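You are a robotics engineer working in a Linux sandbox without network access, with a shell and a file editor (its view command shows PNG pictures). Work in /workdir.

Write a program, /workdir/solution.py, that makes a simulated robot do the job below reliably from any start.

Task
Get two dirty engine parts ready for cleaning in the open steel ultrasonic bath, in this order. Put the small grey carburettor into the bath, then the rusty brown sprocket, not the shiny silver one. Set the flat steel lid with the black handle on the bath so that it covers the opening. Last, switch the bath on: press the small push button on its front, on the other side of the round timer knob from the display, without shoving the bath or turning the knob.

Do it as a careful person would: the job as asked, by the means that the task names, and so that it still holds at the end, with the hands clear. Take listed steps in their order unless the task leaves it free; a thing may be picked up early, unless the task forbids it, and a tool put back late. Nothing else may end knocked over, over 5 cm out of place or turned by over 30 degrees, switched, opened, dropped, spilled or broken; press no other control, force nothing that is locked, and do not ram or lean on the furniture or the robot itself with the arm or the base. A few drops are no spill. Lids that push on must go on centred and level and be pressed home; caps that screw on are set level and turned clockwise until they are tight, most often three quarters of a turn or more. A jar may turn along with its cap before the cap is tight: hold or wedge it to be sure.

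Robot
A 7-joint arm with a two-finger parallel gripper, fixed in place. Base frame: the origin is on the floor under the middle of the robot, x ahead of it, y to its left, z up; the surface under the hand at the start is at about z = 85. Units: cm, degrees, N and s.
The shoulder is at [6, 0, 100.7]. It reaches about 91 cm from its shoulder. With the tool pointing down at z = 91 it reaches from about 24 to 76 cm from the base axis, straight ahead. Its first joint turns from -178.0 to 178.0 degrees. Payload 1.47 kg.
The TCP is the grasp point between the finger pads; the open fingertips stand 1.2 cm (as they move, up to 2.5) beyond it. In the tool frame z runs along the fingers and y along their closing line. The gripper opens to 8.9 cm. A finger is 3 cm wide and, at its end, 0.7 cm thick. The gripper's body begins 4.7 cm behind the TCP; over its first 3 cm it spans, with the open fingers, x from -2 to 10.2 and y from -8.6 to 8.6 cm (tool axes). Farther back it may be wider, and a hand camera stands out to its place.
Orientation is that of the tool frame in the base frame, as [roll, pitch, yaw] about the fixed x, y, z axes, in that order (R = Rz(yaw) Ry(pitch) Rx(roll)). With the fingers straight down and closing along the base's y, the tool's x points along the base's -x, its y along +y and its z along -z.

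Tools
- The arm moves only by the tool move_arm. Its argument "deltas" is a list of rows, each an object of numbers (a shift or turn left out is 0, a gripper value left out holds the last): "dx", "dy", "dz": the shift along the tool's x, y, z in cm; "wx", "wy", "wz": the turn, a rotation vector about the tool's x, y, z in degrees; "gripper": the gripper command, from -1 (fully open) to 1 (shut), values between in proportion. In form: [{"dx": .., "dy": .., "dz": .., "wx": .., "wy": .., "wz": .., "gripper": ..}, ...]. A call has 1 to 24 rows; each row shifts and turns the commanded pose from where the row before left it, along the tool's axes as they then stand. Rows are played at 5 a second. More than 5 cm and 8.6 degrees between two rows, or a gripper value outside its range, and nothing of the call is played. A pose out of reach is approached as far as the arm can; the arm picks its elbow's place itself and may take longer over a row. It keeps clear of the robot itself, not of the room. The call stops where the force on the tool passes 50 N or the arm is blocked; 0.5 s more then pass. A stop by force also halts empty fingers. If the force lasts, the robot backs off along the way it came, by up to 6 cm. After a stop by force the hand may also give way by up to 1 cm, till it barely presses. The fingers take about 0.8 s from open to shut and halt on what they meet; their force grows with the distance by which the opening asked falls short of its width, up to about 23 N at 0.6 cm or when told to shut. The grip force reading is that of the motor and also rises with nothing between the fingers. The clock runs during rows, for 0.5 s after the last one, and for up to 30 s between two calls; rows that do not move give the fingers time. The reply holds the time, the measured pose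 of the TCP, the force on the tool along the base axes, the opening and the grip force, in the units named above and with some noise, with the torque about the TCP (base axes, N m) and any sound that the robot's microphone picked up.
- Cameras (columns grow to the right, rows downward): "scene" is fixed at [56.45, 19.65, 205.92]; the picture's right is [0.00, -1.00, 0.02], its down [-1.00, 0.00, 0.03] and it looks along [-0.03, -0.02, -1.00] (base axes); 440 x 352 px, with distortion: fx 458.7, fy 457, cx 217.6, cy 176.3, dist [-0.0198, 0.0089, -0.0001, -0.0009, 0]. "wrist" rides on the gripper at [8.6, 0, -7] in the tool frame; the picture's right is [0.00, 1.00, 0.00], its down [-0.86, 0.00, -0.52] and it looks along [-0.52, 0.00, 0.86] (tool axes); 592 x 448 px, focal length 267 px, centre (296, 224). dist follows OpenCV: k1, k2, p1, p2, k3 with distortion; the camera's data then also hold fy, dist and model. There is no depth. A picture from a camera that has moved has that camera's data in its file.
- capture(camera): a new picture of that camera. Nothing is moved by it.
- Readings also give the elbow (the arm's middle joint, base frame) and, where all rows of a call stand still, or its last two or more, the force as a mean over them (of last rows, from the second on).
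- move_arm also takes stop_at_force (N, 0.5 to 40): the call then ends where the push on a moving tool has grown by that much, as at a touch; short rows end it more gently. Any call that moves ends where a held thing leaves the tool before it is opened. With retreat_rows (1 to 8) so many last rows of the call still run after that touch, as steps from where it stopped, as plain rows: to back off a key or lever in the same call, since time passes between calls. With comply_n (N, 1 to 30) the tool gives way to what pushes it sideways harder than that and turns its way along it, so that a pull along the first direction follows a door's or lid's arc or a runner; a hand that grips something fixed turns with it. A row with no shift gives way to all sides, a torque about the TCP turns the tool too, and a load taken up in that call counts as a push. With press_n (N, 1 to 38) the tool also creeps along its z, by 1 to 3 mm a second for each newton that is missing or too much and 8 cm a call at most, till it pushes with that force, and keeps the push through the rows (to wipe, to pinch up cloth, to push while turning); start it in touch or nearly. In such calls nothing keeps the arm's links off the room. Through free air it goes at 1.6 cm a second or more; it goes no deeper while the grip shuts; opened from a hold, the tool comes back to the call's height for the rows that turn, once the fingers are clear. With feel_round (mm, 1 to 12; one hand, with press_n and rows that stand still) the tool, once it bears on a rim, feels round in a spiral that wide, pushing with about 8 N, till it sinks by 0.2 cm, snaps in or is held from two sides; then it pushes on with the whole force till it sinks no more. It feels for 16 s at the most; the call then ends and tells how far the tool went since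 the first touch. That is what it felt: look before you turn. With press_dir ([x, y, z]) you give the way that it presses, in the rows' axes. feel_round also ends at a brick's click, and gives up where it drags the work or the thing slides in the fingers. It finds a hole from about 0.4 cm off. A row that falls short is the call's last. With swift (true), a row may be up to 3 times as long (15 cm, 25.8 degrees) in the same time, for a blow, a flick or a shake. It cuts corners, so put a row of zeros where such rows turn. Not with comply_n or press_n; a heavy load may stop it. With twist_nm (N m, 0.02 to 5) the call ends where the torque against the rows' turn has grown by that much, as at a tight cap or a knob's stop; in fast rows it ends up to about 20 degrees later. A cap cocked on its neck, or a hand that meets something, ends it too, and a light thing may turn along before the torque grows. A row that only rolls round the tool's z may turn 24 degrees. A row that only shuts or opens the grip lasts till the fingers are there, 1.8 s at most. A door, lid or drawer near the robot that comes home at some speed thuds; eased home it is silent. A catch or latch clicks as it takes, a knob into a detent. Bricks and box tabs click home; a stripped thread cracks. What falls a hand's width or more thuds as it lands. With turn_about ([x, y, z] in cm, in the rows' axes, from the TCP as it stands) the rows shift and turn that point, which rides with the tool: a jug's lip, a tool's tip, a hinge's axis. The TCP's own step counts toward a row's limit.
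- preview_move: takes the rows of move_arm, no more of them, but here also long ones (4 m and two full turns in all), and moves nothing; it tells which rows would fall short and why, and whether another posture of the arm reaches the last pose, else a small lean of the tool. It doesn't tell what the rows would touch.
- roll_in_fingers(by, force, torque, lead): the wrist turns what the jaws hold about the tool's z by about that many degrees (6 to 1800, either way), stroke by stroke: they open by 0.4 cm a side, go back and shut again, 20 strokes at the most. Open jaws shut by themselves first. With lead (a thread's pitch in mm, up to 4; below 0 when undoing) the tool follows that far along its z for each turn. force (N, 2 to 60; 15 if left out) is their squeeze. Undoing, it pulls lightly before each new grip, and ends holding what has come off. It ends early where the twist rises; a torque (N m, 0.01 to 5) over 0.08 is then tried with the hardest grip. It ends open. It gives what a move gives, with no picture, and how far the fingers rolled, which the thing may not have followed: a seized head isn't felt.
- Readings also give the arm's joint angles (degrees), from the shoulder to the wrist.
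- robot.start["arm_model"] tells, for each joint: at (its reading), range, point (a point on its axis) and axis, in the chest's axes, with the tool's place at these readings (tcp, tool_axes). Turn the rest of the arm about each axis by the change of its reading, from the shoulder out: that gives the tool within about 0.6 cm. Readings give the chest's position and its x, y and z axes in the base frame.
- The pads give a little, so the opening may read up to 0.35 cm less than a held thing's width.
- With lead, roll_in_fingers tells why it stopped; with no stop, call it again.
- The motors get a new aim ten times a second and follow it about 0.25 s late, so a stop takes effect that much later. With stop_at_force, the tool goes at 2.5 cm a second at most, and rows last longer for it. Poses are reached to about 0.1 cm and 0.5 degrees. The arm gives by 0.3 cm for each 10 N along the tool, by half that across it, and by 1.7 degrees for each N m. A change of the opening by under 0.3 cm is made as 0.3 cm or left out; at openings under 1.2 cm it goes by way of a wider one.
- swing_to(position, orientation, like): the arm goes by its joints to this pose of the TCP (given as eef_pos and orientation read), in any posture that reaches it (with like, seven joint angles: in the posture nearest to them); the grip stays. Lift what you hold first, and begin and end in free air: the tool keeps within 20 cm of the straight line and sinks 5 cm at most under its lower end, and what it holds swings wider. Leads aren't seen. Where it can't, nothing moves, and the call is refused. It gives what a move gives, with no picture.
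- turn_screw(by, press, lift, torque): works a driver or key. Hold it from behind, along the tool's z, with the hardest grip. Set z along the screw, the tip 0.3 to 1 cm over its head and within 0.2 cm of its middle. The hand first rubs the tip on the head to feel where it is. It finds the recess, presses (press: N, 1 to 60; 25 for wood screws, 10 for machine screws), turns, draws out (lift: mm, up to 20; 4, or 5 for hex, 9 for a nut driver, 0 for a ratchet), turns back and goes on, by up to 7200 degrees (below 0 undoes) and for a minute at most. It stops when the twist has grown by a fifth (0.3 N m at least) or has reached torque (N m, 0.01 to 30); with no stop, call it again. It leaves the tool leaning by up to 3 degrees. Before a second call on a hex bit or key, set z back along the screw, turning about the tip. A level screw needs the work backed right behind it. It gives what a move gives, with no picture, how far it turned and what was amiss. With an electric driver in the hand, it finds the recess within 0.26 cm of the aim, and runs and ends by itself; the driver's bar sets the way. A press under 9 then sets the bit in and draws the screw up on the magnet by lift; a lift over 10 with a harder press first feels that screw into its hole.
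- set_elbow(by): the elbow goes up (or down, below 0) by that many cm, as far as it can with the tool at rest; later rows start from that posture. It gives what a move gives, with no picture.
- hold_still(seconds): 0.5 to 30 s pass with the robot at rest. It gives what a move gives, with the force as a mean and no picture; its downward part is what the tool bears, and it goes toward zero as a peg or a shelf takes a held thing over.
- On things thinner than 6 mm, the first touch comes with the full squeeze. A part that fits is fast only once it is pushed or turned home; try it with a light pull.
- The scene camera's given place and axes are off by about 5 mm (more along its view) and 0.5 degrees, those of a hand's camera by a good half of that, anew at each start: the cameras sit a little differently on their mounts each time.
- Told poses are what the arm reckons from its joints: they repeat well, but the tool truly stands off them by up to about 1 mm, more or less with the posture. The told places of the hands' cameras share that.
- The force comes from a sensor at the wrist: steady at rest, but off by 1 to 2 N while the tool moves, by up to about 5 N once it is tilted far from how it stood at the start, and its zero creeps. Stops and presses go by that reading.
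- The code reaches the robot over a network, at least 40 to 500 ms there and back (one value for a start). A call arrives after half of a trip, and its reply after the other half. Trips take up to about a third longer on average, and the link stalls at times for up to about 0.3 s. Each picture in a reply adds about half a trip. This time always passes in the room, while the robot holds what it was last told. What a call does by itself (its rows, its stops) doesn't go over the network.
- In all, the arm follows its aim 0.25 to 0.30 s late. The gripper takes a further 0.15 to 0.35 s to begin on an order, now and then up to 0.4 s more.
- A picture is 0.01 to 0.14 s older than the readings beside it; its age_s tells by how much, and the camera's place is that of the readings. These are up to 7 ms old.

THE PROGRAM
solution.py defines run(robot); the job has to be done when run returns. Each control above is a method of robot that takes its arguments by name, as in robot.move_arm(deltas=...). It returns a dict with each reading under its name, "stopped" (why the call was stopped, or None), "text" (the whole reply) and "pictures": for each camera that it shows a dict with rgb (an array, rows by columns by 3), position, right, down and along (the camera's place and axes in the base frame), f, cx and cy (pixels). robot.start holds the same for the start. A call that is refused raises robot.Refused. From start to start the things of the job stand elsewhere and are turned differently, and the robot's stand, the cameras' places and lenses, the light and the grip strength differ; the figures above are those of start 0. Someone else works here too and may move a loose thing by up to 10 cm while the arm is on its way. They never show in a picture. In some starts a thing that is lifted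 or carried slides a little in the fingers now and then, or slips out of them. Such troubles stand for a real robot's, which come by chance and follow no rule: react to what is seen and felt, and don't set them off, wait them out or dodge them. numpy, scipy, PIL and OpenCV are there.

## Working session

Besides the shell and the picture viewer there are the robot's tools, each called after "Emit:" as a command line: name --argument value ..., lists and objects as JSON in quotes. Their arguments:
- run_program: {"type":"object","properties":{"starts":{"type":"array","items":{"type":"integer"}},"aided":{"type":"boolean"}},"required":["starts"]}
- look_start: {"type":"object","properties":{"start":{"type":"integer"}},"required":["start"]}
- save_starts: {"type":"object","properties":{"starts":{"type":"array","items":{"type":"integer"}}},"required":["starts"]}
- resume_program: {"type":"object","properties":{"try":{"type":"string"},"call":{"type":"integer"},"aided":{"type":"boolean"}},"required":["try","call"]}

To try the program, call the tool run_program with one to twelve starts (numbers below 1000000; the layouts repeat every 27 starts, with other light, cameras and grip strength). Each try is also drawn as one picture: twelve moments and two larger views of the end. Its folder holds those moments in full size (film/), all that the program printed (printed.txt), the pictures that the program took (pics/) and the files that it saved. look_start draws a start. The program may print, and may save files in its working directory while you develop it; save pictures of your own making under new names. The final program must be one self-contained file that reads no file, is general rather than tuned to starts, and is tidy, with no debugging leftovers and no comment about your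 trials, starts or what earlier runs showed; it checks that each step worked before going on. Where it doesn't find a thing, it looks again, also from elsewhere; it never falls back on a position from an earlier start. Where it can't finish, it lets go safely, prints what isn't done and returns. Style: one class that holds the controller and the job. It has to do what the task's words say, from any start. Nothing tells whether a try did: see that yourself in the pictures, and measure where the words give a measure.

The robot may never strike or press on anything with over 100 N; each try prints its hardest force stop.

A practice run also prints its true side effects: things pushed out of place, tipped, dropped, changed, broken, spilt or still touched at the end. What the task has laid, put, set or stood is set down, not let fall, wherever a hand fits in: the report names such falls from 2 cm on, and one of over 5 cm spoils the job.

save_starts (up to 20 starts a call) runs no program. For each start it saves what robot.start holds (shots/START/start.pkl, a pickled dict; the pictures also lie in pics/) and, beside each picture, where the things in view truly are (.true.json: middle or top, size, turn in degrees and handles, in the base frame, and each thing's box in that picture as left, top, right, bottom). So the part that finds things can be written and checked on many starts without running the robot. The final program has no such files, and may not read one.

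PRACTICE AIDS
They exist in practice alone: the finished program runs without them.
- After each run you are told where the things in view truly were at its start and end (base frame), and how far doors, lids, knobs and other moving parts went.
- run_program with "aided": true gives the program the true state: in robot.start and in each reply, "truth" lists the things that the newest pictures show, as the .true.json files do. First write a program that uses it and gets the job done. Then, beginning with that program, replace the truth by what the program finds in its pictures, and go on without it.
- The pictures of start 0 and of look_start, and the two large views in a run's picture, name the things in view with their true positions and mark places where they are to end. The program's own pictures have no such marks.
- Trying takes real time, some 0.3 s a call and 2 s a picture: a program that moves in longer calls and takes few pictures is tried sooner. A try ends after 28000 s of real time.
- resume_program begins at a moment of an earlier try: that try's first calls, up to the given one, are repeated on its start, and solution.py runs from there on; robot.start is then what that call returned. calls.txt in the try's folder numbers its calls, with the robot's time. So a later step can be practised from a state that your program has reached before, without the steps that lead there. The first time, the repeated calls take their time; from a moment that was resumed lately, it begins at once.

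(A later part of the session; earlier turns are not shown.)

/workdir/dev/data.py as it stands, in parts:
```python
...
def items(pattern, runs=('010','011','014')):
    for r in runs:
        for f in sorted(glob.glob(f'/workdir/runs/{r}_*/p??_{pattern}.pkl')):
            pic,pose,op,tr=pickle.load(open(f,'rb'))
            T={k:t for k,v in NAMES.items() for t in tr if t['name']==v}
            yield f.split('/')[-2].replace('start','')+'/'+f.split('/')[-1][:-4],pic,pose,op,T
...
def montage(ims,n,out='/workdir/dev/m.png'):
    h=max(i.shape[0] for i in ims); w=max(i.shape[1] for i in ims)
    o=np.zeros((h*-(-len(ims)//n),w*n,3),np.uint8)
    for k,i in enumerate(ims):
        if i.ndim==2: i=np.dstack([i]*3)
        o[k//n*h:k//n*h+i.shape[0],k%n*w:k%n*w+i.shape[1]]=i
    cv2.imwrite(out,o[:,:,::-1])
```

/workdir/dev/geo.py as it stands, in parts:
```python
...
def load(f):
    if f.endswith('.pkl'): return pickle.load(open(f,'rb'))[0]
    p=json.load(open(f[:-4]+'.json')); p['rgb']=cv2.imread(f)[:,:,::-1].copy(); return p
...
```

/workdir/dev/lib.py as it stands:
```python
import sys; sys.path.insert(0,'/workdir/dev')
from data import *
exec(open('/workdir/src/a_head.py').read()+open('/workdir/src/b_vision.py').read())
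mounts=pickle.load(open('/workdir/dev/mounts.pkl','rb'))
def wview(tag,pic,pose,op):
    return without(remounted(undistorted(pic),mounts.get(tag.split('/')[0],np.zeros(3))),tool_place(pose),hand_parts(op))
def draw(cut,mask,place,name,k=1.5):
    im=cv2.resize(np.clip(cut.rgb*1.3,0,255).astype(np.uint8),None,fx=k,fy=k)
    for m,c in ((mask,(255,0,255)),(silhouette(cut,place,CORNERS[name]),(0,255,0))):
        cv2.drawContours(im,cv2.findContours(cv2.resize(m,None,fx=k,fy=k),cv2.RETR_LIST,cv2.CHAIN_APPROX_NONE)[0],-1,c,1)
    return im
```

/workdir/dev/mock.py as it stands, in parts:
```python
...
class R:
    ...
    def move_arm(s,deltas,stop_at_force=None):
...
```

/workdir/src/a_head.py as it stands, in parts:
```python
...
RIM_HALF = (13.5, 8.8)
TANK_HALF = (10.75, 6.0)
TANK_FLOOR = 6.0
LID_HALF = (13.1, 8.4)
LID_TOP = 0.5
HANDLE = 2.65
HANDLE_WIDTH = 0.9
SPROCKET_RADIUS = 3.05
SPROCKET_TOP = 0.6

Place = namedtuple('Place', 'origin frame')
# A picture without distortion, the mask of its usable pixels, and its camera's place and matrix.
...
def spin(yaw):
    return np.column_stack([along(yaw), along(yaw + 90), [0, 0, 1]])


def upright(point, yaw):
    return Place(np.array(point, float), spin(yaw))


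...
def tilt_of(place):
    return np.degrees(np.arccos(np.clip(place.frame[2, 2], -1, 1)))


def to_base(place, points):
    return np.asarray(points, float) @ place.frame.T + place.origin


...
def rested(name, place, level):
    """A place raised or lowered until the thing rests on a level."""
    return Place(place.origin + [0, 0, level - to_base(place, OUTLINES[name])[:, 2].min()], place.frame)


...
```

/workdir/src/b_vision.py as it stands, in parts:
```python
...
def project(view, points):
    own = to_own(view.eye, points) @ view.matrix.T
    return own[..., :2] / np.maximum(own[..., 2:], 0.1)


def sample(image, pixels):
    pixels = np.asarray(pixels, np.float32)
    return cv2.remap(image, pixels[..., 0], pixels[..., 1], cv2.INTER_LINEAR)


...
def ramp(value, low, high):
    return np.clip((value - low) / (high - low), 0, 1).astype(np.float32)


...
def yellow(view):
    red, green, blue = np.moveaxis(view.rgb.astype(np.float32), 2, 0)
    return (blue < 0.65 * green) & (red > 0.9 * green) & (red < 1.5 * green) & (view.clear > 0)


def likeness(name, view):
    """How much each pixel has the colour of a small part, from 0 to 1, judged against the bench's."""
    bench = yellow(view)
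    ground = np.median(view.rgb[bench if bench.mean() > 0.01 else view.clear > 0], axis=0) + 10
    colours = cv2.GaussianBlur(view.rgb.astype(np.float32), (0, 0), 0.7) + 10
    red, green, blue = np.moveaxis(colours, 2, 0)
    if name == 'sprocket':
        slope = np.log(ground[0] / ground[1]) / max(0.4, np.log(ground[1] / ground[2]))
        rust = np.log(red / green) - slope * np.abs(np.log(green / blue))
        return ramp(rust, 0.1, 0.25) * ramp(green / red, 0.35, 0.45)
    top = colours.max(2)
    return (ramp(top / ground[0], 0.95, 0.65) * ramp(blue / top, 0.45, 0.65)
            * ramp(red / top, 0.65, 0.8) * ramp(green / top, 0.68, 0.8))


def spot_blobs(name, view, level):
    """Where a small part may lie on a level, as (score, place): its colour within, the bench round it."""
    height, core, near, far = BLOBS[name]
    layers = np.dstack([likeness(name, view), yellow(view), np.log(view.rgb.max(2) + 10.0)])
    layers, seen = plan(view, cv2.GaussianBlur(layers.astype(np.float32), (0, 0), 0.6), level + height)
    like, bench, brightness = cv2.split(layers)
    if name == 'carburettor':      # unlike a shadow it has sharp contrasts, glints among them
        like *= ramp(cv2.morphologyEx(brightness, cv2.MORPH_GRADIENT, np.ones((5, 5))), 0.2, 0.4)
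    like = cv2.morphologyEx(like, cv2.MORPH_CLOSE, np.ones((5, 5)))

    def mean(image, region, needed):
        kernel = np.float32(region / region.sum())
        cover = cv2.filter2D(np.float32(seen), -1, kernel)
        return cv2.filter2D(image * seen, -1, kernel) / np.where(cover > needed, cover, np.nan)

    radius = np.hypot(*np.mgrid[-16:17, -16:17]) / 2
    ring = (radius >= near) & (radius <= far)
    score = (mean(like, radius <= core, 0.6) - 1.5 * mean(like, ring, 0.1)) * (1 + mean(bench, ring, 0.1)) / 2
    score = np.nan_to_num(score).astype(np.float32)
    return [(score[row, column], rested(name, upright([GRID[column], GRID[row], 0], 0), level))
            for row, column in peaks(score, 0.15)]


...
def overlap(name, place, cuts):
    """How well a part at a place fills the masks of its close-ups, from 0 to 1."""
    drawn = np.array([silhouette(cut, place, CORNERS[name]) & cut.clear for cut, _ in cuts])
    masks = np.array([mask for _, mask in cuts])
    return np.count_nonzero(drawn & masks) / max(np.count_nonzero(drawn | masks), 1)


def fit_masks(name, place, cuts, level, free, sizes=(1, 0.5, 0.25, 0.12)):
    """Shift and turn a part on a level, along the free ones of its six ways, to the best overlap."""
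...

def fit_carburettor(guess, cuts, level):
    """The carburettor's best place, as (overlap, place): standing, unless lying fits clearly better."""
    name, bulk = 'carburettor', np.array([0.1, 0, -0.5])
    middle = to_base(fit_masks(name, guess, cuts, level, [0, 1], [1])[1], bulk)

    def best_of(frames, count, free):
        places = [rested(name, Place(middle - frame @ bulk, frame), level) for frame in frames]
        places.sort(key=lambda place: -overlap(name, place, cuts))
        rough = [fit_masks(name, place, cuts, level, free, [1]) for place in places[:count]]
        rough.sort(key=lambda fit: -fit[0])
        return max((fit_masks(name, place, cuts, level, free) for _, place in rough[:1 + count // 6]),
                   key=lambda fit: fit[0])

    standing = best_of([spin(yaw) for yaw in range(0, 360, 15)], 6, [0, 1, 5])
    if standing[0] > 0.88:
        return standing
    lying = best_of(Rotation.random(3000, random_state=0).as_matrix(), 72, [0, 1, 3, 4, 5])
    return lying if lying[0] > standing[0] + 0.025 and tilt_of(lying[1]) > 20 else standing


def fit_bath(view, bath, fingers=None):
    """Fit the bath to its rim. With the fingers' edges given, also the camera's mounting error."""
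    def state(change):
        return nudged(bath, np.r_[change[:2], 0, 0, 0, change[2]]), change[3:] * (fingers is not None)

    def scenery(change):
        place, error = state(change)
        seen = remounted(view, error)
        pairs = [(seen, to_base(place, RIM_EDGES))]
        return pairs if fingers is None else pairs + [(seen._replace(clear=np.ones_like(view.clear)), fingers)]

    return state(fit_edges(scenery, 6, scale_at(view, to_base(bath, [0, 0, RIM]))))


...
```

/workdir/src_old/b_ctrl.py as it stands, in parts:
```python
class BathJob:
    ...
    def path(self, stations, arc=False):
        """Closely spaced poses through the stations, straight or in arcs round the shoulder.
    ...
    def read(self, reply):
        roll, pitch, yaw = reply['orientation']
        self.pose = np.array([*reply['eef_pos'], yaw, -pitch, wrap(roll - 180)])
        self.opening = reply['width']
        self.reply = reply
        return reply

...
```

View /workdir/dev/m.png

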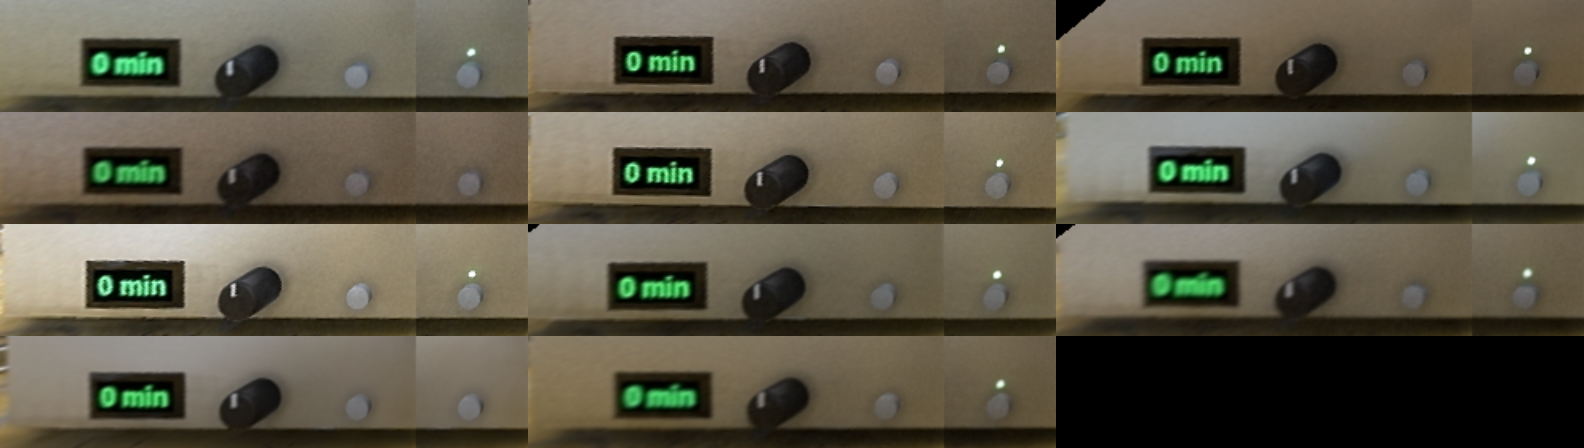

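```bash
cd /workdir && for r in $(ls -d runs/011_* runs/014_*); do if ls $r/*panel_after* >/dev/null 2>&1; then echo $r; grep -B1 "^touched.*\['" $r/log.txt | sed -e 's/\[[-0-9., ]*\] stopped/ stopped/' -e "s/\['.*//" | cut -c1-330; fi; done; tail -8 runs/014_start12/calls.txt | cut -c1-300
```

```text
runs/011_start2
follow [  48.28  -46.11   88.7  -135.      0.     48.  ] -> [  47.78  -45.64   88.69 -135.3     0.2    47.9 ] [-2.0, 3.4, -0.1] 0.0  stopped in row 9: the force on the tool changed by as much as was asked; the commanded pose now lies on the row's line, as far along as the tool got 176.7
touched True [ 0.21 -0.23 -0.01 -0.3   0.2  -0.1 ] click 
runs/011_start3
follow [  48.28  -46.11   88.7  -135.      0.     48.  ] -> [  47.76  -45.64   88.67 -135.     -0.1    48.3 ] [-1.2, 1.6, -0.3] 0.0  stopped in row 9: the force on the tool changed by as much as was asked; the commanded pose now lies on the row's line, as far along as the tool got 173.3
touched True [ 0.19 -0.23 -0.03  0.   -0.1   0.3 ] click 
runs/011_start4
follow [ 66.8   -6.48  88.7  -85.     0.    48.  ] -> [ 66.18  -6.49  88.64 -85.2   -0.    47.8 ] [-2.5, 1.4, -1.7] 0.0  stopped in row 9: the force on the tool changed by as much as was asked; the commanded pose now lies on the row's line, as far along as the tool got 161.2
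touched True [ 0.38  0.07 -0.06 -0.2  -0.   -0.2 ] click 
runs/014_start12
follow [  48.28  -46.11   88.7  -135.      0.     48.  ] -> [  47.81  -45.64   88.63 -135.      0.1    48.2 ] [-1.4, 2.1, 0.1] 0.0  stopped in row 9: the force on the tool changed by as much as was asked; the commanded pose now lies on the row's line, as far along as the tool got 260.7
touched True [ 0.24 -0.23 -0.07  0.    0.1   0.2 ] click 
runs/014_start13
follow [ 66.73   1.5   88.7  -90.     0.    48.  ] -> [ 66.07   1.53  88.64 -89.9    0.1   48.1 ] [-2.0, -0.5, -1.0] 0.0  stopped in row 9: the force on the tool changed by as much as was asked; the commanded pose now lies on the row's line, as far along as the tool got 194.5
touched True [ 0.34  0.03 -0.06  0.1   0.1   0.1 ] click 
runs/014_start15
follow [ 71.73   1.5   88.7  -90.     0.    48.  ] -> [ 71.12   1.47  88.58 -89.9    0.1   47.9 ] [-2.4, -0.3, -0.3] 0.0  stopped in row 10: the force on the tool changed by as much as was asked; the commanded pose now lies on the row's line, as far along as the tool got 150.7
touched True [ 0.39 -0.03 -0.12  0.1   0.1  -0.1 ] click 
runs/014_start16
follow [ 71.73  -3.5   88.7  -90.     0.    48.  ] -> [ 71.07  -3.44  88.7  -90.    -0.1   48.  ] [-1.3, 1.9, -0.8] 0.0  stopped in row 9: the force on the tool changed by as much as was asked; the commanded pose now lies on the row's line, as far along as the tool got 162.8
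touched True [ 0.34  0.06 -0.    0.   -0.1   0.  ] click 
runs/014_start17
follow [ 66.73   1.5   88.7  -90.     0.    48.  ] -> [ 66.06   1.44  88.74 -90.2    0.2   47.8 ] [-2.9, 1.4, -0.3] 0.0  stopped in row 10: the force on the tool changed by as much as was asked; the commanded pose now lies on the row's line, as far along as the tool got 169.3
touched True [ 0.33 -0.06  0.04 -0.2   0.2  -0.2 ] click 
runs/014_start6
follow [ 42.51  51.78  88.7  -45.     0.    48.  ] -> [ 42.03  51.34  88.65 -45.    -0.3   48.1 ] [-1.6, -1.0, -0.1] 0.0  stopped in row 10: the force on the tool changed by as much as was asked; the commanded pose now lies on the row's line, as far along as the tool got 161.3
touched True [ 0.22  0.27 -0.05  0.   -0.3   0.1 ] click 
runs/014_start8
follow [ 65.68  -0.94  88.7  -84.     0.    48.  ] -> [ 65.04  -0.97  88.72 -84.    -0.1   47.8 ] [-3.2, -0.3, -0.1] 0.0  stopped in row 9: the force on the tool changed by as much as was asked; the commanded pose now lies on the row's line, as far along as the tool got 196.0
touched True [ 0.36  0.08  0.02  0.   -0.1  -0.2 ] click 
runs/014_start9
follow [ 66.73   1.5   88.7  -90.     0.    48.  ] -> [ 66.09   1.45  88.65 -89.9    0.1   47.8 ] [-2.1, -0.2, -0.4] 0.0  stopped in row 9: the force on the tool changed by as much as was asked; the commanded pose now lies on the row's line, as far along as the tool got 237.8
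touched True [ 0.36 -0.05 -0.05  0.1   0.1  -0.2 ] click 
134 250.4 s capture
135 252.7 s move_arm
136 254.7 s move_arm
137 258.1 s move_arm
138 260.7 s move_arm
139 262.9 s move_arm
140 264.8 s move_arm
141 265.1 s capture
```

```bash
cd /workdir && tail -7 runs/014_start8/calls.txt && tail -7 runs/014_start8/log.txt | cut -c1-140 && cat > solution.py <<'E'
import pickle, numpy as np
from scipy.spatial.transform import Rotation
def run(robot):
    n=[0]
    def pic(tag):
        r=robot.capture(camera='wrist'); n[0]+=1
        pickle.dump((dict(r['pictures']['wrist']),),open(f'p{n[0]:02d}_{tag}.pkl','wb'))
    pic('a'); robot.hold_still(seconds=0.7); pic('b'); robot.hold_still(seconds=3); pic('c')
    R=Rotation.from_euler('xyz',robot.start['orientation'],degrees=True).as_matrix()
    inward=np.array([np.cos(np.radians(6)),np.sin(np.radians(6)),0])
    def rows(v,k): return [dict(zip(('dx','dy','dz'),map(float,R.T@v/k)))]*k
    for i in range(2):
        p0=np.array(robot.move_arm(deltas=[{'gripper':1}])['eef_pos'])
        robot.move_arm(deltas=rows(6*inward-[0,0,4],5))
        r=robot.move_arm(deltas=rows(2*inward,24),stop_at_force=6); print(r['eef_pos'],r['wrist_force'],r.get('heard'))
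        r=robot.move_arm(deltas=rows(p0-r['eef_pos'],5)); print(r.get('heard'))
        robot.move_arm(deltas=[{'gripper':-1}]); pic('press')
E
```

```text
103 188.6 s move_arm
104 190.5 s move_arm
105 193.7 s move_arm
106 196.0 s move_arm
107 197.9 s move_arm
108 199.7 s move_arm
109 199.8 s capture
follow [ 63.69  -1.15  88.7  -84.     0.    48.  ] -> [ 63.72  -1.11  88.69 -84.    -0.1   47.9 ] [-0.6, -0.8, 0.0] 0.0 [132.3, -23.0, -127.
follow [ 64.74  -1.02  88.7  -84.    -0.05  47.95] -> [ 64.69  -1.    88.7  -84.    -0.1   47.9 ] [-0.7, -0.5, 0.0] 0.0 [135.2, -23.8, -130.
follow [ 65.68  -0.94  88.7  -84.     0.    48.  ] -> [ 65.04  -0.97  88.72 -84.    -0.1   47.8 ] [-3.2, -0.3, -0.1] 0.0 [136.2, -24.0, -131
touched True [ 0.36  0.08  0.02  0.   -0.1  -0.2 ] click ['stopped', 'text', 'time_s', 'eef_pos', 'orientation', 'wrist_force', 'wrist_torqu
follow [ 57.72  -1.78  92.7  -84.     0.    48.  ] -> [ 57.74  -1.73  92.65 -83.9    0.1   48.  ] [-0.7, -0.3, -0.2] 0.0 [86.9, -13.1, -86.7
opening 8.9 8.87 0.0 [-0.7, -0.4, 0.0] [ 57.77  -1.75  92.67 -83.9   -0.    48.  ]
pic 33 panel_after [('ultrasonic bath', [75.1, 9.6, 94.0], -84.0, 0), ('bath lid', [75.1, 9.8, 104.6], -84.0, 0)]
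```

Emit:
resume_program --try "014_start8" --call 109 --aided true

```text
start 8: the program ran to its end; ended at 229 s after 17 calls; force stops 0; side effects: none; picture: runs/020_start8/film.png
truly, at the start (base frame, cm): carburettor middle [38.4, 7.7, 89.3], turned -113.0 degrees; ultrasonic bath middle [75.1, 9.6, 94.0], turned -84.0 degrees; worn drive sprocket middle [52.9, 4.1, 85.3], turned 170.0 degrees; bath lid middle [46.7, 30.4, 86.6], turned 110.0 degrees
truly, at the end (base frame, cm): ultrasonic bath middle [75.1, 9.6, 94.0], turned -84.0 degrees; bath lid middle [75.1, 9.8, 104.6], turned -84.0 degrees; ultrasonic bath power button middle [67.1, -0.7, 87.6], slid to -0.0 (shut 0.0, open 0.2); ultrasonic bath timer knob middle [65.8, 5.3, 88.2], turned to 0.0 degrees (shut 0.0, open 270.0); microfibre cloth middle [57.8, -19.0, 85.3], its own corners [[46.4, -7.2, 85.3], [45.9, -29.6, 85.3], [68.5, -30.3, 85.5], [69.0, -7.9, 85.4]], 100% lying open; sponge middle [73.9, -14.0, 86.6]; nut middle [83.5, -14.0, 85.8], turned -90.0 degrees; nut middle [84.0, -19.0, 85.8], turned -44.0 degrees; parts bin middle [85.5, -18.5, 91.2], turned 0.0 degrees; nut middle [87.0, -16.5, 85.8], turned -67.0 degrees; nut middle [83.5, -23.5, 85.8], turned 2.0 degrees; nut middle [87.5, -22.0, 85.8], turned -21.0 degrees; ultrasonic bath cord middle [85.8, 28.4, 89.9]
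truly, parts that move: ultrasonic bath timer knob turns from 0 (shut) to 270 (open) degrees: 0 at the start, 0 to 0 on the way, 0 at the end; ultrasonic bath power button slides from 0 (shut) to 2 (open) mm: -0 at the start, -0 to 1.9 on the way, -0 at the end
[65.03, -1.01, 88.65] [-3.3, -0.2, -0.6] click
None
[65.0, -0.96, 88.7] [-3.3, -0.3, -0.1] click
None
```

```bash
cd /workdir && ls runs/020_start8/*.pkl && python - <<'E'
import sys; sys.path.insert(0,'dev')
from data import *
ims=[]
for f in ['runs/014_start8/p33_panel_after.pkl']+sorted(glob.glob('runs/020_start8/p*.pkl')):
    ims.append(cv2.resize(pickle.load(open(f,'rb'))[0]['rgb'][170:350,215:300],None,fx=2.5,fy=2.5))
montage(ims,6)
E
```

```text
runs/020_start8/p01_a.pkl
runs/020_start8/p02_b.pkl
runs/020_start8/p03_c.pkl
runs/020_start8/p04_press.pkl
runs/020_start8/p05_press.pkl
```

View /workdir/dev/m.png

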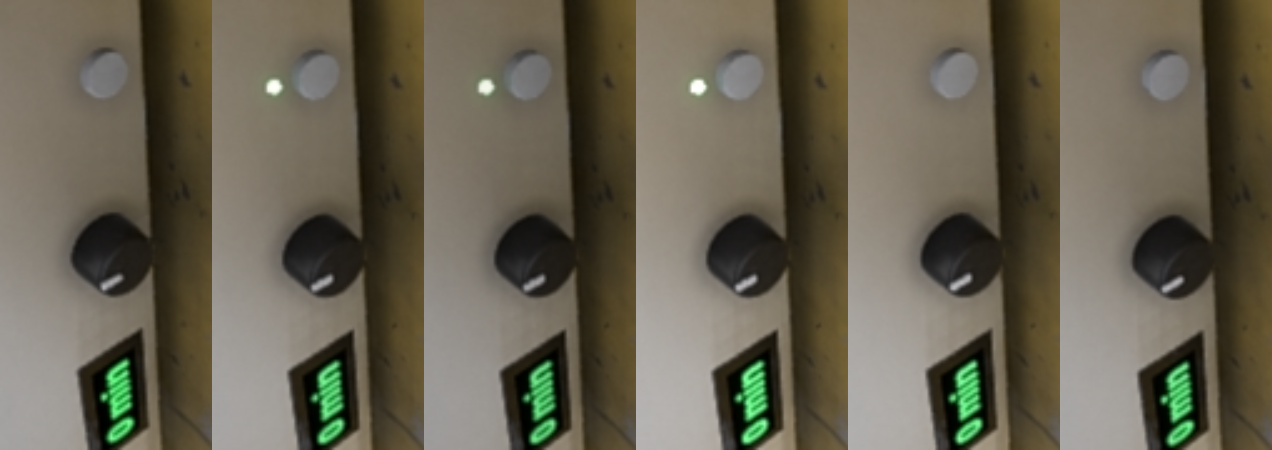

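```bash
cd /workdir && cat > solution.py <<'E'
import pickle, numpy as np
from scipy.spatial.transform import Rotation
def run(robot):
    def pic():
        r=robot.capture(camera='wrist'); im=r['pictures']['wrist']['rgb']
        return (round(r['time_s'],1),int(im[200:210,236:246,1].max()))
    R=Rotation.from_euler('xyz',robot.start['orientation'],degrees=True).as_matrix()
    inward=np.array([np.cos(np.radians(6)),np.sin(np.radians(6)),0])
    def rows(v,k): return [dict(zip(('dx','dy','dz'),map(float,R.T@v/k)))]*k
    print(pic())
    for i in range(6):
        p0=np.array(robot.move_arm(deltas=[{'gripper':1}])['eef_pos'])
        robot.move_arm(deltas=rows(6*inward-[0,0,4],5))
        r=robot.move_arm(deltas=rows(2*inward,24),stop_at_force=6); print(r['time_s'],r['eef_pos'],r['wrist_force'],r.get('heard'),end=' ')
        r=robot.move_arm(deltas=rows(p0-r['eef_pos'],5)); print(r.get('heard'),end=' ')
        out=[pic()]
        for s in (1,2,5):
            r=robot.hold_still(seconds=s); out.append(pic())
            if r.get('heard'): out.append(r['heard'])
        print(out)
E
```

```text
(no output)
```

Emit:
resume_program --try "014_start8" --call 109 --aided true

```text
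start 8: the program crashed; ended at 200 s after 1 calls; force stops 0; side effects: none; picture: runs/021_start8/film.png
truly, at the start (base frame, cm): carburettor middle [38.4, 7.7, 89.3], turned -113.0 degrees; ultrasonic bath middle [75.1, 9.6, 94.0], turned -84.0 degrees; worn drive sprocket middle [52.9, 4.1, 85.3], turned 170.0 degrees; bath lid middle [46.7, 30.4, 86.6], turned 110.0 degrees
truly, at the end (base frame, cm): ultrasonic bath middle [75.1, 9.6, 94.0], turned -84.0 degrees; bath lid middle [75.1, 9.8, 104.6], turned -84.0 degrees; ultrasonic bath power button middle [67.1, -0.7, 87.6], slid to -0.0 (shut 0.0, open 0.2); ultrasonic bath timer knob middle [65.8, 5.3, 88.2], turned to 0.0 degrees (shut 0.0, open 270.0); microfibre cloth middle [57.8, -19.0, 85.3], its own corners [[46.4, -7.2, 85.3], [45.9, -29.6, 85.3], [68.5, -30.3, 85.5], [69.0, -7.9, 85.4]], 100% lying open; sponge middle [73.9, -14.0, 86.6]; nut middle [83.5, -14.0, 85.8], turned -90.0 degrees; nut middle [84.0, -19.0, 85.8], turned -44.0 degrees; parts bin middle [85.5, -18.5, 91.2], turned 0.0 degrees; nut middle [87.0, -16.5, 85.8], turned -67.0 degrees; nut middle [83.5, -23.5, 85.8], turned 2.0 degrees; nut middle [87.5, -22.0, 85.8], turned -21.0 degrees; ultrasonic bath cord middle [85.8, 28.4, 89.9]
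truly, parts that move: ultrasonic bath power button slides from 0 (shut) to 2 (open) mm: -0 at the start, -0 to -0 on the way, -0 at the end; ultrasonic bath timer knob turns from 0 (shut) to 270 (open) degrees: 0 at the start, 0 to 0 on the way, 0 at the end
Traceback (most recent call last):
  File "solution.py", line 10, in run
    print(pic())
          ~~~^^
  File "solution.py", line 6, in pic
    return (round(r['time_s'],1),int(im[200:210,236:246,1].max()))
                  ~^^^^^^^^^^
KeyError: 'time_s'
```

```bash
cd /workdir && sed -i "s/return (round(r\['time_s'\],1),int(im\[200:210,236:246,1\].max()))/return int(im[200:210,236:246,1].max())/" solution.py
```

```text
(no output)
```

Emit:
resume_program --try "014_start8" --call 109 --aided true

```text
start 8: the program ran to its end; ended at 315 s after 67 calls; force stops 0; side effects: none; picture: runs/022_start8/film.png
truly, at the start (base frame, cm): carburettor middle [38.4, 7.7, 89.3], turned -113.0 degrees; ultrasonic bath middle [75.1, 9.6, 94.0], turned -84.0 degrees; worn drive sprocket middle [52.9, 4.1, 85.3], turned 170.0 degrees; bath lid middle [46.7, 30.4, 86.6], turned 110.0 degrees
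truly, at the end (base frame, cm): ultrasonic bath middle [75.1, 9.6, 94.0], turned -84.0 degrees; bath lid middle [75.1, 9.8, 104.6], turned -84.0 degrees; ultrasonic bath power button middle [67.1, -0.7, 87.6], slid to -0.0 (shut 0.0, open 0.2); ultrasonic bath timer knob middle [65.8, 5.3, 88.2], turned to 0.0 degrees (shut 0.0, open 270.0); microfibre cloth middle [57.8, -19.0, 85.3], its own corners [[46.4, -7.2, 85.3], [45.9, -29.6, 85.3], [68.5, -30.3, 85.5], [69.0, -7.9, 85.4]], 100% lying open; sponge middle [73.9, -14.0, 86.6]; nut middle [83.5, -14.0, 85.8], turned -90.0 degrees; nut middle [84.0, -19.0, 85.8], turned -44.0 degrees; parts bin middle [85.5, -18.5, 91.2], turned 0.0 degrees; nut middle [87.0, -16.5, 85.8], turned -67.0 degrees; nut middle [83.5, -23.5, 85.8], turned 2.0 degrees; nut middle [87.5, -22.0, 85.8], turned -21.0 degrees; ultrasonic bath cord middle [85.8, 28.4, 89.9]
truly, parts that move: ultrasonic bath power button slides from 0 (shut) to 2 (open) mm: -0 at the start, -0 to 1.9 on the way, -0 at the end; ultrasonic bath timer knob turns from 0 (shut) to 270 (open) degrees: 0 at the start, 0 to 0 on the way, 0 at the end
254
207.8 [65.03, -1.02, 88.65] [-3.2, 0.5, 0.1] click None [124, 131, 122, 123]
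226.9 [65.03, -1.0, 88.66] [-3.1, -0.6, -0.4] click None [255, 255, 255, 255]
246.1 [65.03, -1.09, 88.68] [-3.1, -1.0, -0.2] click None [125, 132, 123, 130]
265.0 [65.05, -1.07, 88.73] [-3.1, -0.9, -0.4] click None [255, 255, 255, 255]
283.9 [65.01, -1.09, 88.83] [-3.3, -1.0, 0.2] click None [113, 119, 128, 120]
302.6 [65.03, -1.02, 88.75] [-3.4, -0.5, -0.5] click None [255, 255, 249, 255]
```

```bash
cd /workdir
python - <<'E'
s=open('src/b_vision.py').read()
a=s.index("def fit_carburettor"); b=s.index("def fit_bath")
s=s[:a]+'''def fit_carburettor(guess, cuts, level):
    """The carburettor's best place, as (overlap, place): standing, unless it clearly lies at rest."""
    name = 'carburettor'
    middle = to_base(fit_masks(name, guess, cuts, level, [0, 1], [1])[1], BULK)

    def at_rest(place):
        return to_base(place, BULK)[2] < level + 4.0

    def best_of(frames, count, free):
        places = filter(at_rest, (rested(name, Place(middle - frame @ BULK, frame), level) for frame in frames))
        places = sorted(places, key=lambda place: -overlap(name, place, cuts))[:count]
        rough = sorted((fit_masks(name, place, cuts, level, free, [1]) for place in places), key=lambda fit: -fit[0])
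        fine = [fit_masks(name, place, cuts, level, free) for _, place in rough[:1 + count // 6]]
        return max(fine, key=lambda fit: fit[0] * at_rest(fit[1]))

    standing = best_of([spin(yaw) for yaw in range(0, 360, 15)], 6, [0, 1, 5])
    if standing[0] > 0.9:
        return standing
    lying = best_of(Rotation.random(4000, random_state=0).as_matrix(), 72, [0, 1, 3, 4, 5])
    return lying if lying[0] > standing[0] + 0.04 / len(cuts) + 0.01 and tilt_of(lying[1]) > 35 else standing


'''+s[b:]
s=s.replace("""    layers = np.dstack([likeness(name, view), yellow(view), np.log(view.rgb.max(2) + 10.0)])
""","""    layers = np.dstack([likeness(name, view), yellow(view), np.log(view.rgb.max(2) + 10.0)])
""")
s=s.replace('''    """How much each pixel has the colour of a small part, from 0 to 1, judged against the bench's."""
    bench = yellow(view)
    ground = np.median(view.rgb[bench if bench.mean() > 0.01 else view.clear > 0], axis=0) + 10
    colours = cv2.GaussianBlur(view.rgb.astype(np.float32), (0, 0), 0.7) + 10
    red, green, blue = np.moveaxis(colours, 2, 0)
''','''    """How much each pixel has the colour of a small part, from 0 to 1, judged against the bench's.

    Where no bench shows, as in the tank, whatever is dark counts.
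    """
    colours = cv2.GaussianBlur(view.rgb.astype(np.float32), (0, 0), 0.7) + 10
    red, green, blue = np.moveaxis(colours, 2, 0)
    bench = yellow(view)
    if bench.mean() < 0.005:
        return ramp(green / np.median(green[view.clear > 0]), 0.85, 0.6)
    ground = np.median(colours[bench], axis=0)
''')
s+='''def panel_picture(view, bath, depth):
    """A plane before the bath's front, seen head-on: its colours, and the own x and z of its pixels."""
    x, z = np.meshgrid(np.arange(-12.5, 12.5, 0.1), np.arange(1.4, 6, 0.1))
    pixels = project(view, to_base(bath, np.dstack([x, np.full_like(x, -RIM_HALF[1] - depth), z])))
    rgb = sample(view.rgb, pixels).astype(np.float32)
    rgb[sample(view.clear, pixels) == 0] = np.median(rgb, axis=(0, 1))
    return rgb, x, z


def find_button(view, bath):
    """The button's middle in the bath's frame: beyond the dark knob, away from the green display."""
    rgb, x, _ = panel_picture(view, bath, 0)
    digits = rgb[..., 1] > 1.5 * np.maximum(rgb[..., 0], 0.8 * rgb[..., 2]) + 20
    if digits.sum() < 50:
        return None
    display = np.median(x[digits])
    rgb, x, _ = panel_picture(view, bath, 1.0)
    dark = np.float32((rgb.max(2) < 0.55 * np.median(rgb.max(2))) & (np.abs(x - display) > 5.5))
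    disc = np.float32(np.hypot(*np.mgrid[-16:17, -16:17]) <= 16)
    cover = cv2.filter2D(dark, -1, disc / disc.sum(), borderType=cv2.BORDER_CONSTANT)
    if cover.max() < 0.45:
        return None
    knob = x[cover > 0.95 * cover.max()].mean()
    return np.array([knob + KNOB_TO_BUTTON * np.sign(knob - display), -RIM_HALF[1] - 0.4, BUTTON_HEIGHT])


def lamp_is_lit(view, bath, button):
    """Whether the pilot lamp over the button shines, far brighter in green than the panel round it."""
    rgb, x, z = panel_picture(view, bath, 0)
    green = rgb[..., 1][(np.abs(x - button[0]) < 1.2) & (np.abs(z - button[2] - 1.5) < 0.6)]
    return green.max() > np.median(green) + 0.45 * (255 - np.median(green)) + 5


'''
open('src/b_vision.py','w').write(s)
h=open('src/a_head.py').read()
h=h.replace("SPROCKET_TOP = 0.6\n","SPROCKET_TOP = 0.6\nBULK = np.array([0.1, 0.0, -0.5])      # the carburettor's centre of mass, from the middle of its bore\n")
h=h.replace("TANK_FLOOR = 6.0\n","TANK_FLOOR = 6.0\nKNOB_TO_BUTTON = 6.2\nBUTTON_HEIGHT = 2.6\n")
open('src/a_head.py','w').write(h)
E
cat > dev/t15.py <<'E'
from lib import *
for pat in ('panel','panel_after'):
  for tag,pic,pose,op,T in items(pat,('011','014')):
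    v=wview(tag,pic,pose,op); b=T['bath']; bath=upright([*b['centre'][:2],85],b['yaw'])
    bt=find_button(v,bath)
    rgb, x, z = panel_picture(v, bath, 0); g=rgb[..., 1][(np.abs(x - 9.5) < 1.2) & (np.abs(z - 2.6 - 1.5) < 0.6)]
    print(tag[:7],None if bt is None else bt[0].round(2),lamp_is_lit(v,bath,[9.5,0,2.6]),g.max(),np.median(g),end=' | ')
E
cd dev; python t15.py; echo; python t13.py | cut -c1-70
```

```text
011_2/p 9.62 False 127.0 120.0 | 011_3/p 9.78 False 105.0 97.0 | 011_4/p 9.72 False 94.0 90.0 | 014_12/ 9.67 False 101.0 92.0 | 014_13/ 9.64 False 118.0 108.0 | 014_15/ 9.98 False 114.0 107.0 | 014_16/ 9.72 False 149.0 138.0 | 014_17/ 9.49 False 104.0 97.0 | 014_6/p 9.79 False 101.0 93.0 | 014_8/p 9.78 False 109.0 104.0 | 014_9/p 9.81 False 101.0 93.5 | 011_2/p 9.65 True 255.0 115.0 | 011_3/p 9.73 True 253.0 93.0 | 011_4/p 9.68 True 254.0 89.0 | 014_12/ 9.72 False 103.0 94.5 | 014_13/ 9.62 True 255.0 111.0 | 014_15/ 9.96 True 255.0 118.0 | 014_16/ 9.65 True 255.0 131.0 | 014_17/ 9.49 True 255.0 108.0 | 014_6/p 9.74 True 253.0 96.0 | 014_8/p 9.79 False 116.0 112.0 | 014_9/p 9.81 True 254.0 92.0 | 
011_2 carb 0.43 0.00 iou 0.88 [0.1 0. ] tilt 0/0 yaw 1 eye [ 0. -2. 42
011_2 spro 0.48 0.00 iou 0.84 [-0.3 -0.2] tilt 0/0 yaw 61 eye [ 0. -2.
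011_3 carb 0.41 0.00 iou 0.85 [0.3 0.3] tilt 0/0 yaw 2 eye [-0. -1. 42
011_3 spro 0.49 0.00 iou 0.84 [ 0.4 -0.3] tilt 0/0 yaw -141 eye [-0. -
011_4 carb 0.39 0.00 iou 0.86 [ 0.2 -0.5] tilt 0/0 yaw -1 eye [-0. -2.
011_4 spro 0.47 0.00 iou 0.85 [0.2 0. ] tilt 0/0 yaw -11 eye [-0. -2. 
014_10 carb 0.42 0.00 iou 0.87 [0.1 0.4] tilt 0/0 yaw 0 eye [-0. -2. 4
014_12 carb 0.40 0.00 iou 0.87 [0.2 0.3] tilt 0/0 yaw 1 eye [-0. -1. 4
014_13 carb 0.39 0.00 iou 0.85 [-0.   0.3] tilt 0/0 yaw 0 eye [-1. -2.
014_13 spro 0.49 0.00 iou 0.85 [ 0.  -0.2] tilt 0/0 yaw -30 eye [-1. -
014_15 carb 0.39 0.00 iou 0.89 [0.3 0.1] tilt 0/0 yaw -0 eye [ 0. -6. 
014_15 spro 0.49 0.00 iou 0.85 [ 0.5 -0.2] tilt 0/0 yaw 108 eye [ 0. -
014_16 carb 0.39 0.00 iou 0.86 [ 0.4 -0.1] tilt 0/0 yaw 1 eye [-0. -6.
014_16 spro 0.49 0.00 iou 0.83 [ 0.6 -0.1] tilt 0/0 yaw -167 eye [ 0. 
014_17 carb 0.44 0.00 iou 0.88 [0.  0.4] tilt 0/0 yaw 1 eye [-0. -1. 4
014_17 spro 0.48 0.00 iou 0.84 [ 0.4 -0.2] tilt 0/0 yaw -149 eye [-0. 
014_6 carb 0.42 0.00 iou 0.88 [0.  0.4] tilt 0/0 yaw 0 eye [ 1. -6. 42
014_6 spro 0.50 0.00 iou 0.84 [0.5 0.4] tilt 0/0 yaw -44 eye [ 1. -6. 
014_8 carb 0.41 0.00 iou 0.88 [0.2 0.3] tilt 0/0 yaw 0 eye [ 0. -2. 42
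014_8 spro 0.48 0.00 iou 0.83 [ 0.2 -0.1] tilt 0/0 yaw -171 eye [ 0. -
014_9 carb 0.42 0.00 iou 0.86 [-0.   0.4] tilt 0/0 yaw 1 eye [ 0. -2. 
014_9 spro 0.47 0.00 iou 0.85 [ 0.  -0.2] tilt 0/0 yaw -124 eye [ 0. -
```

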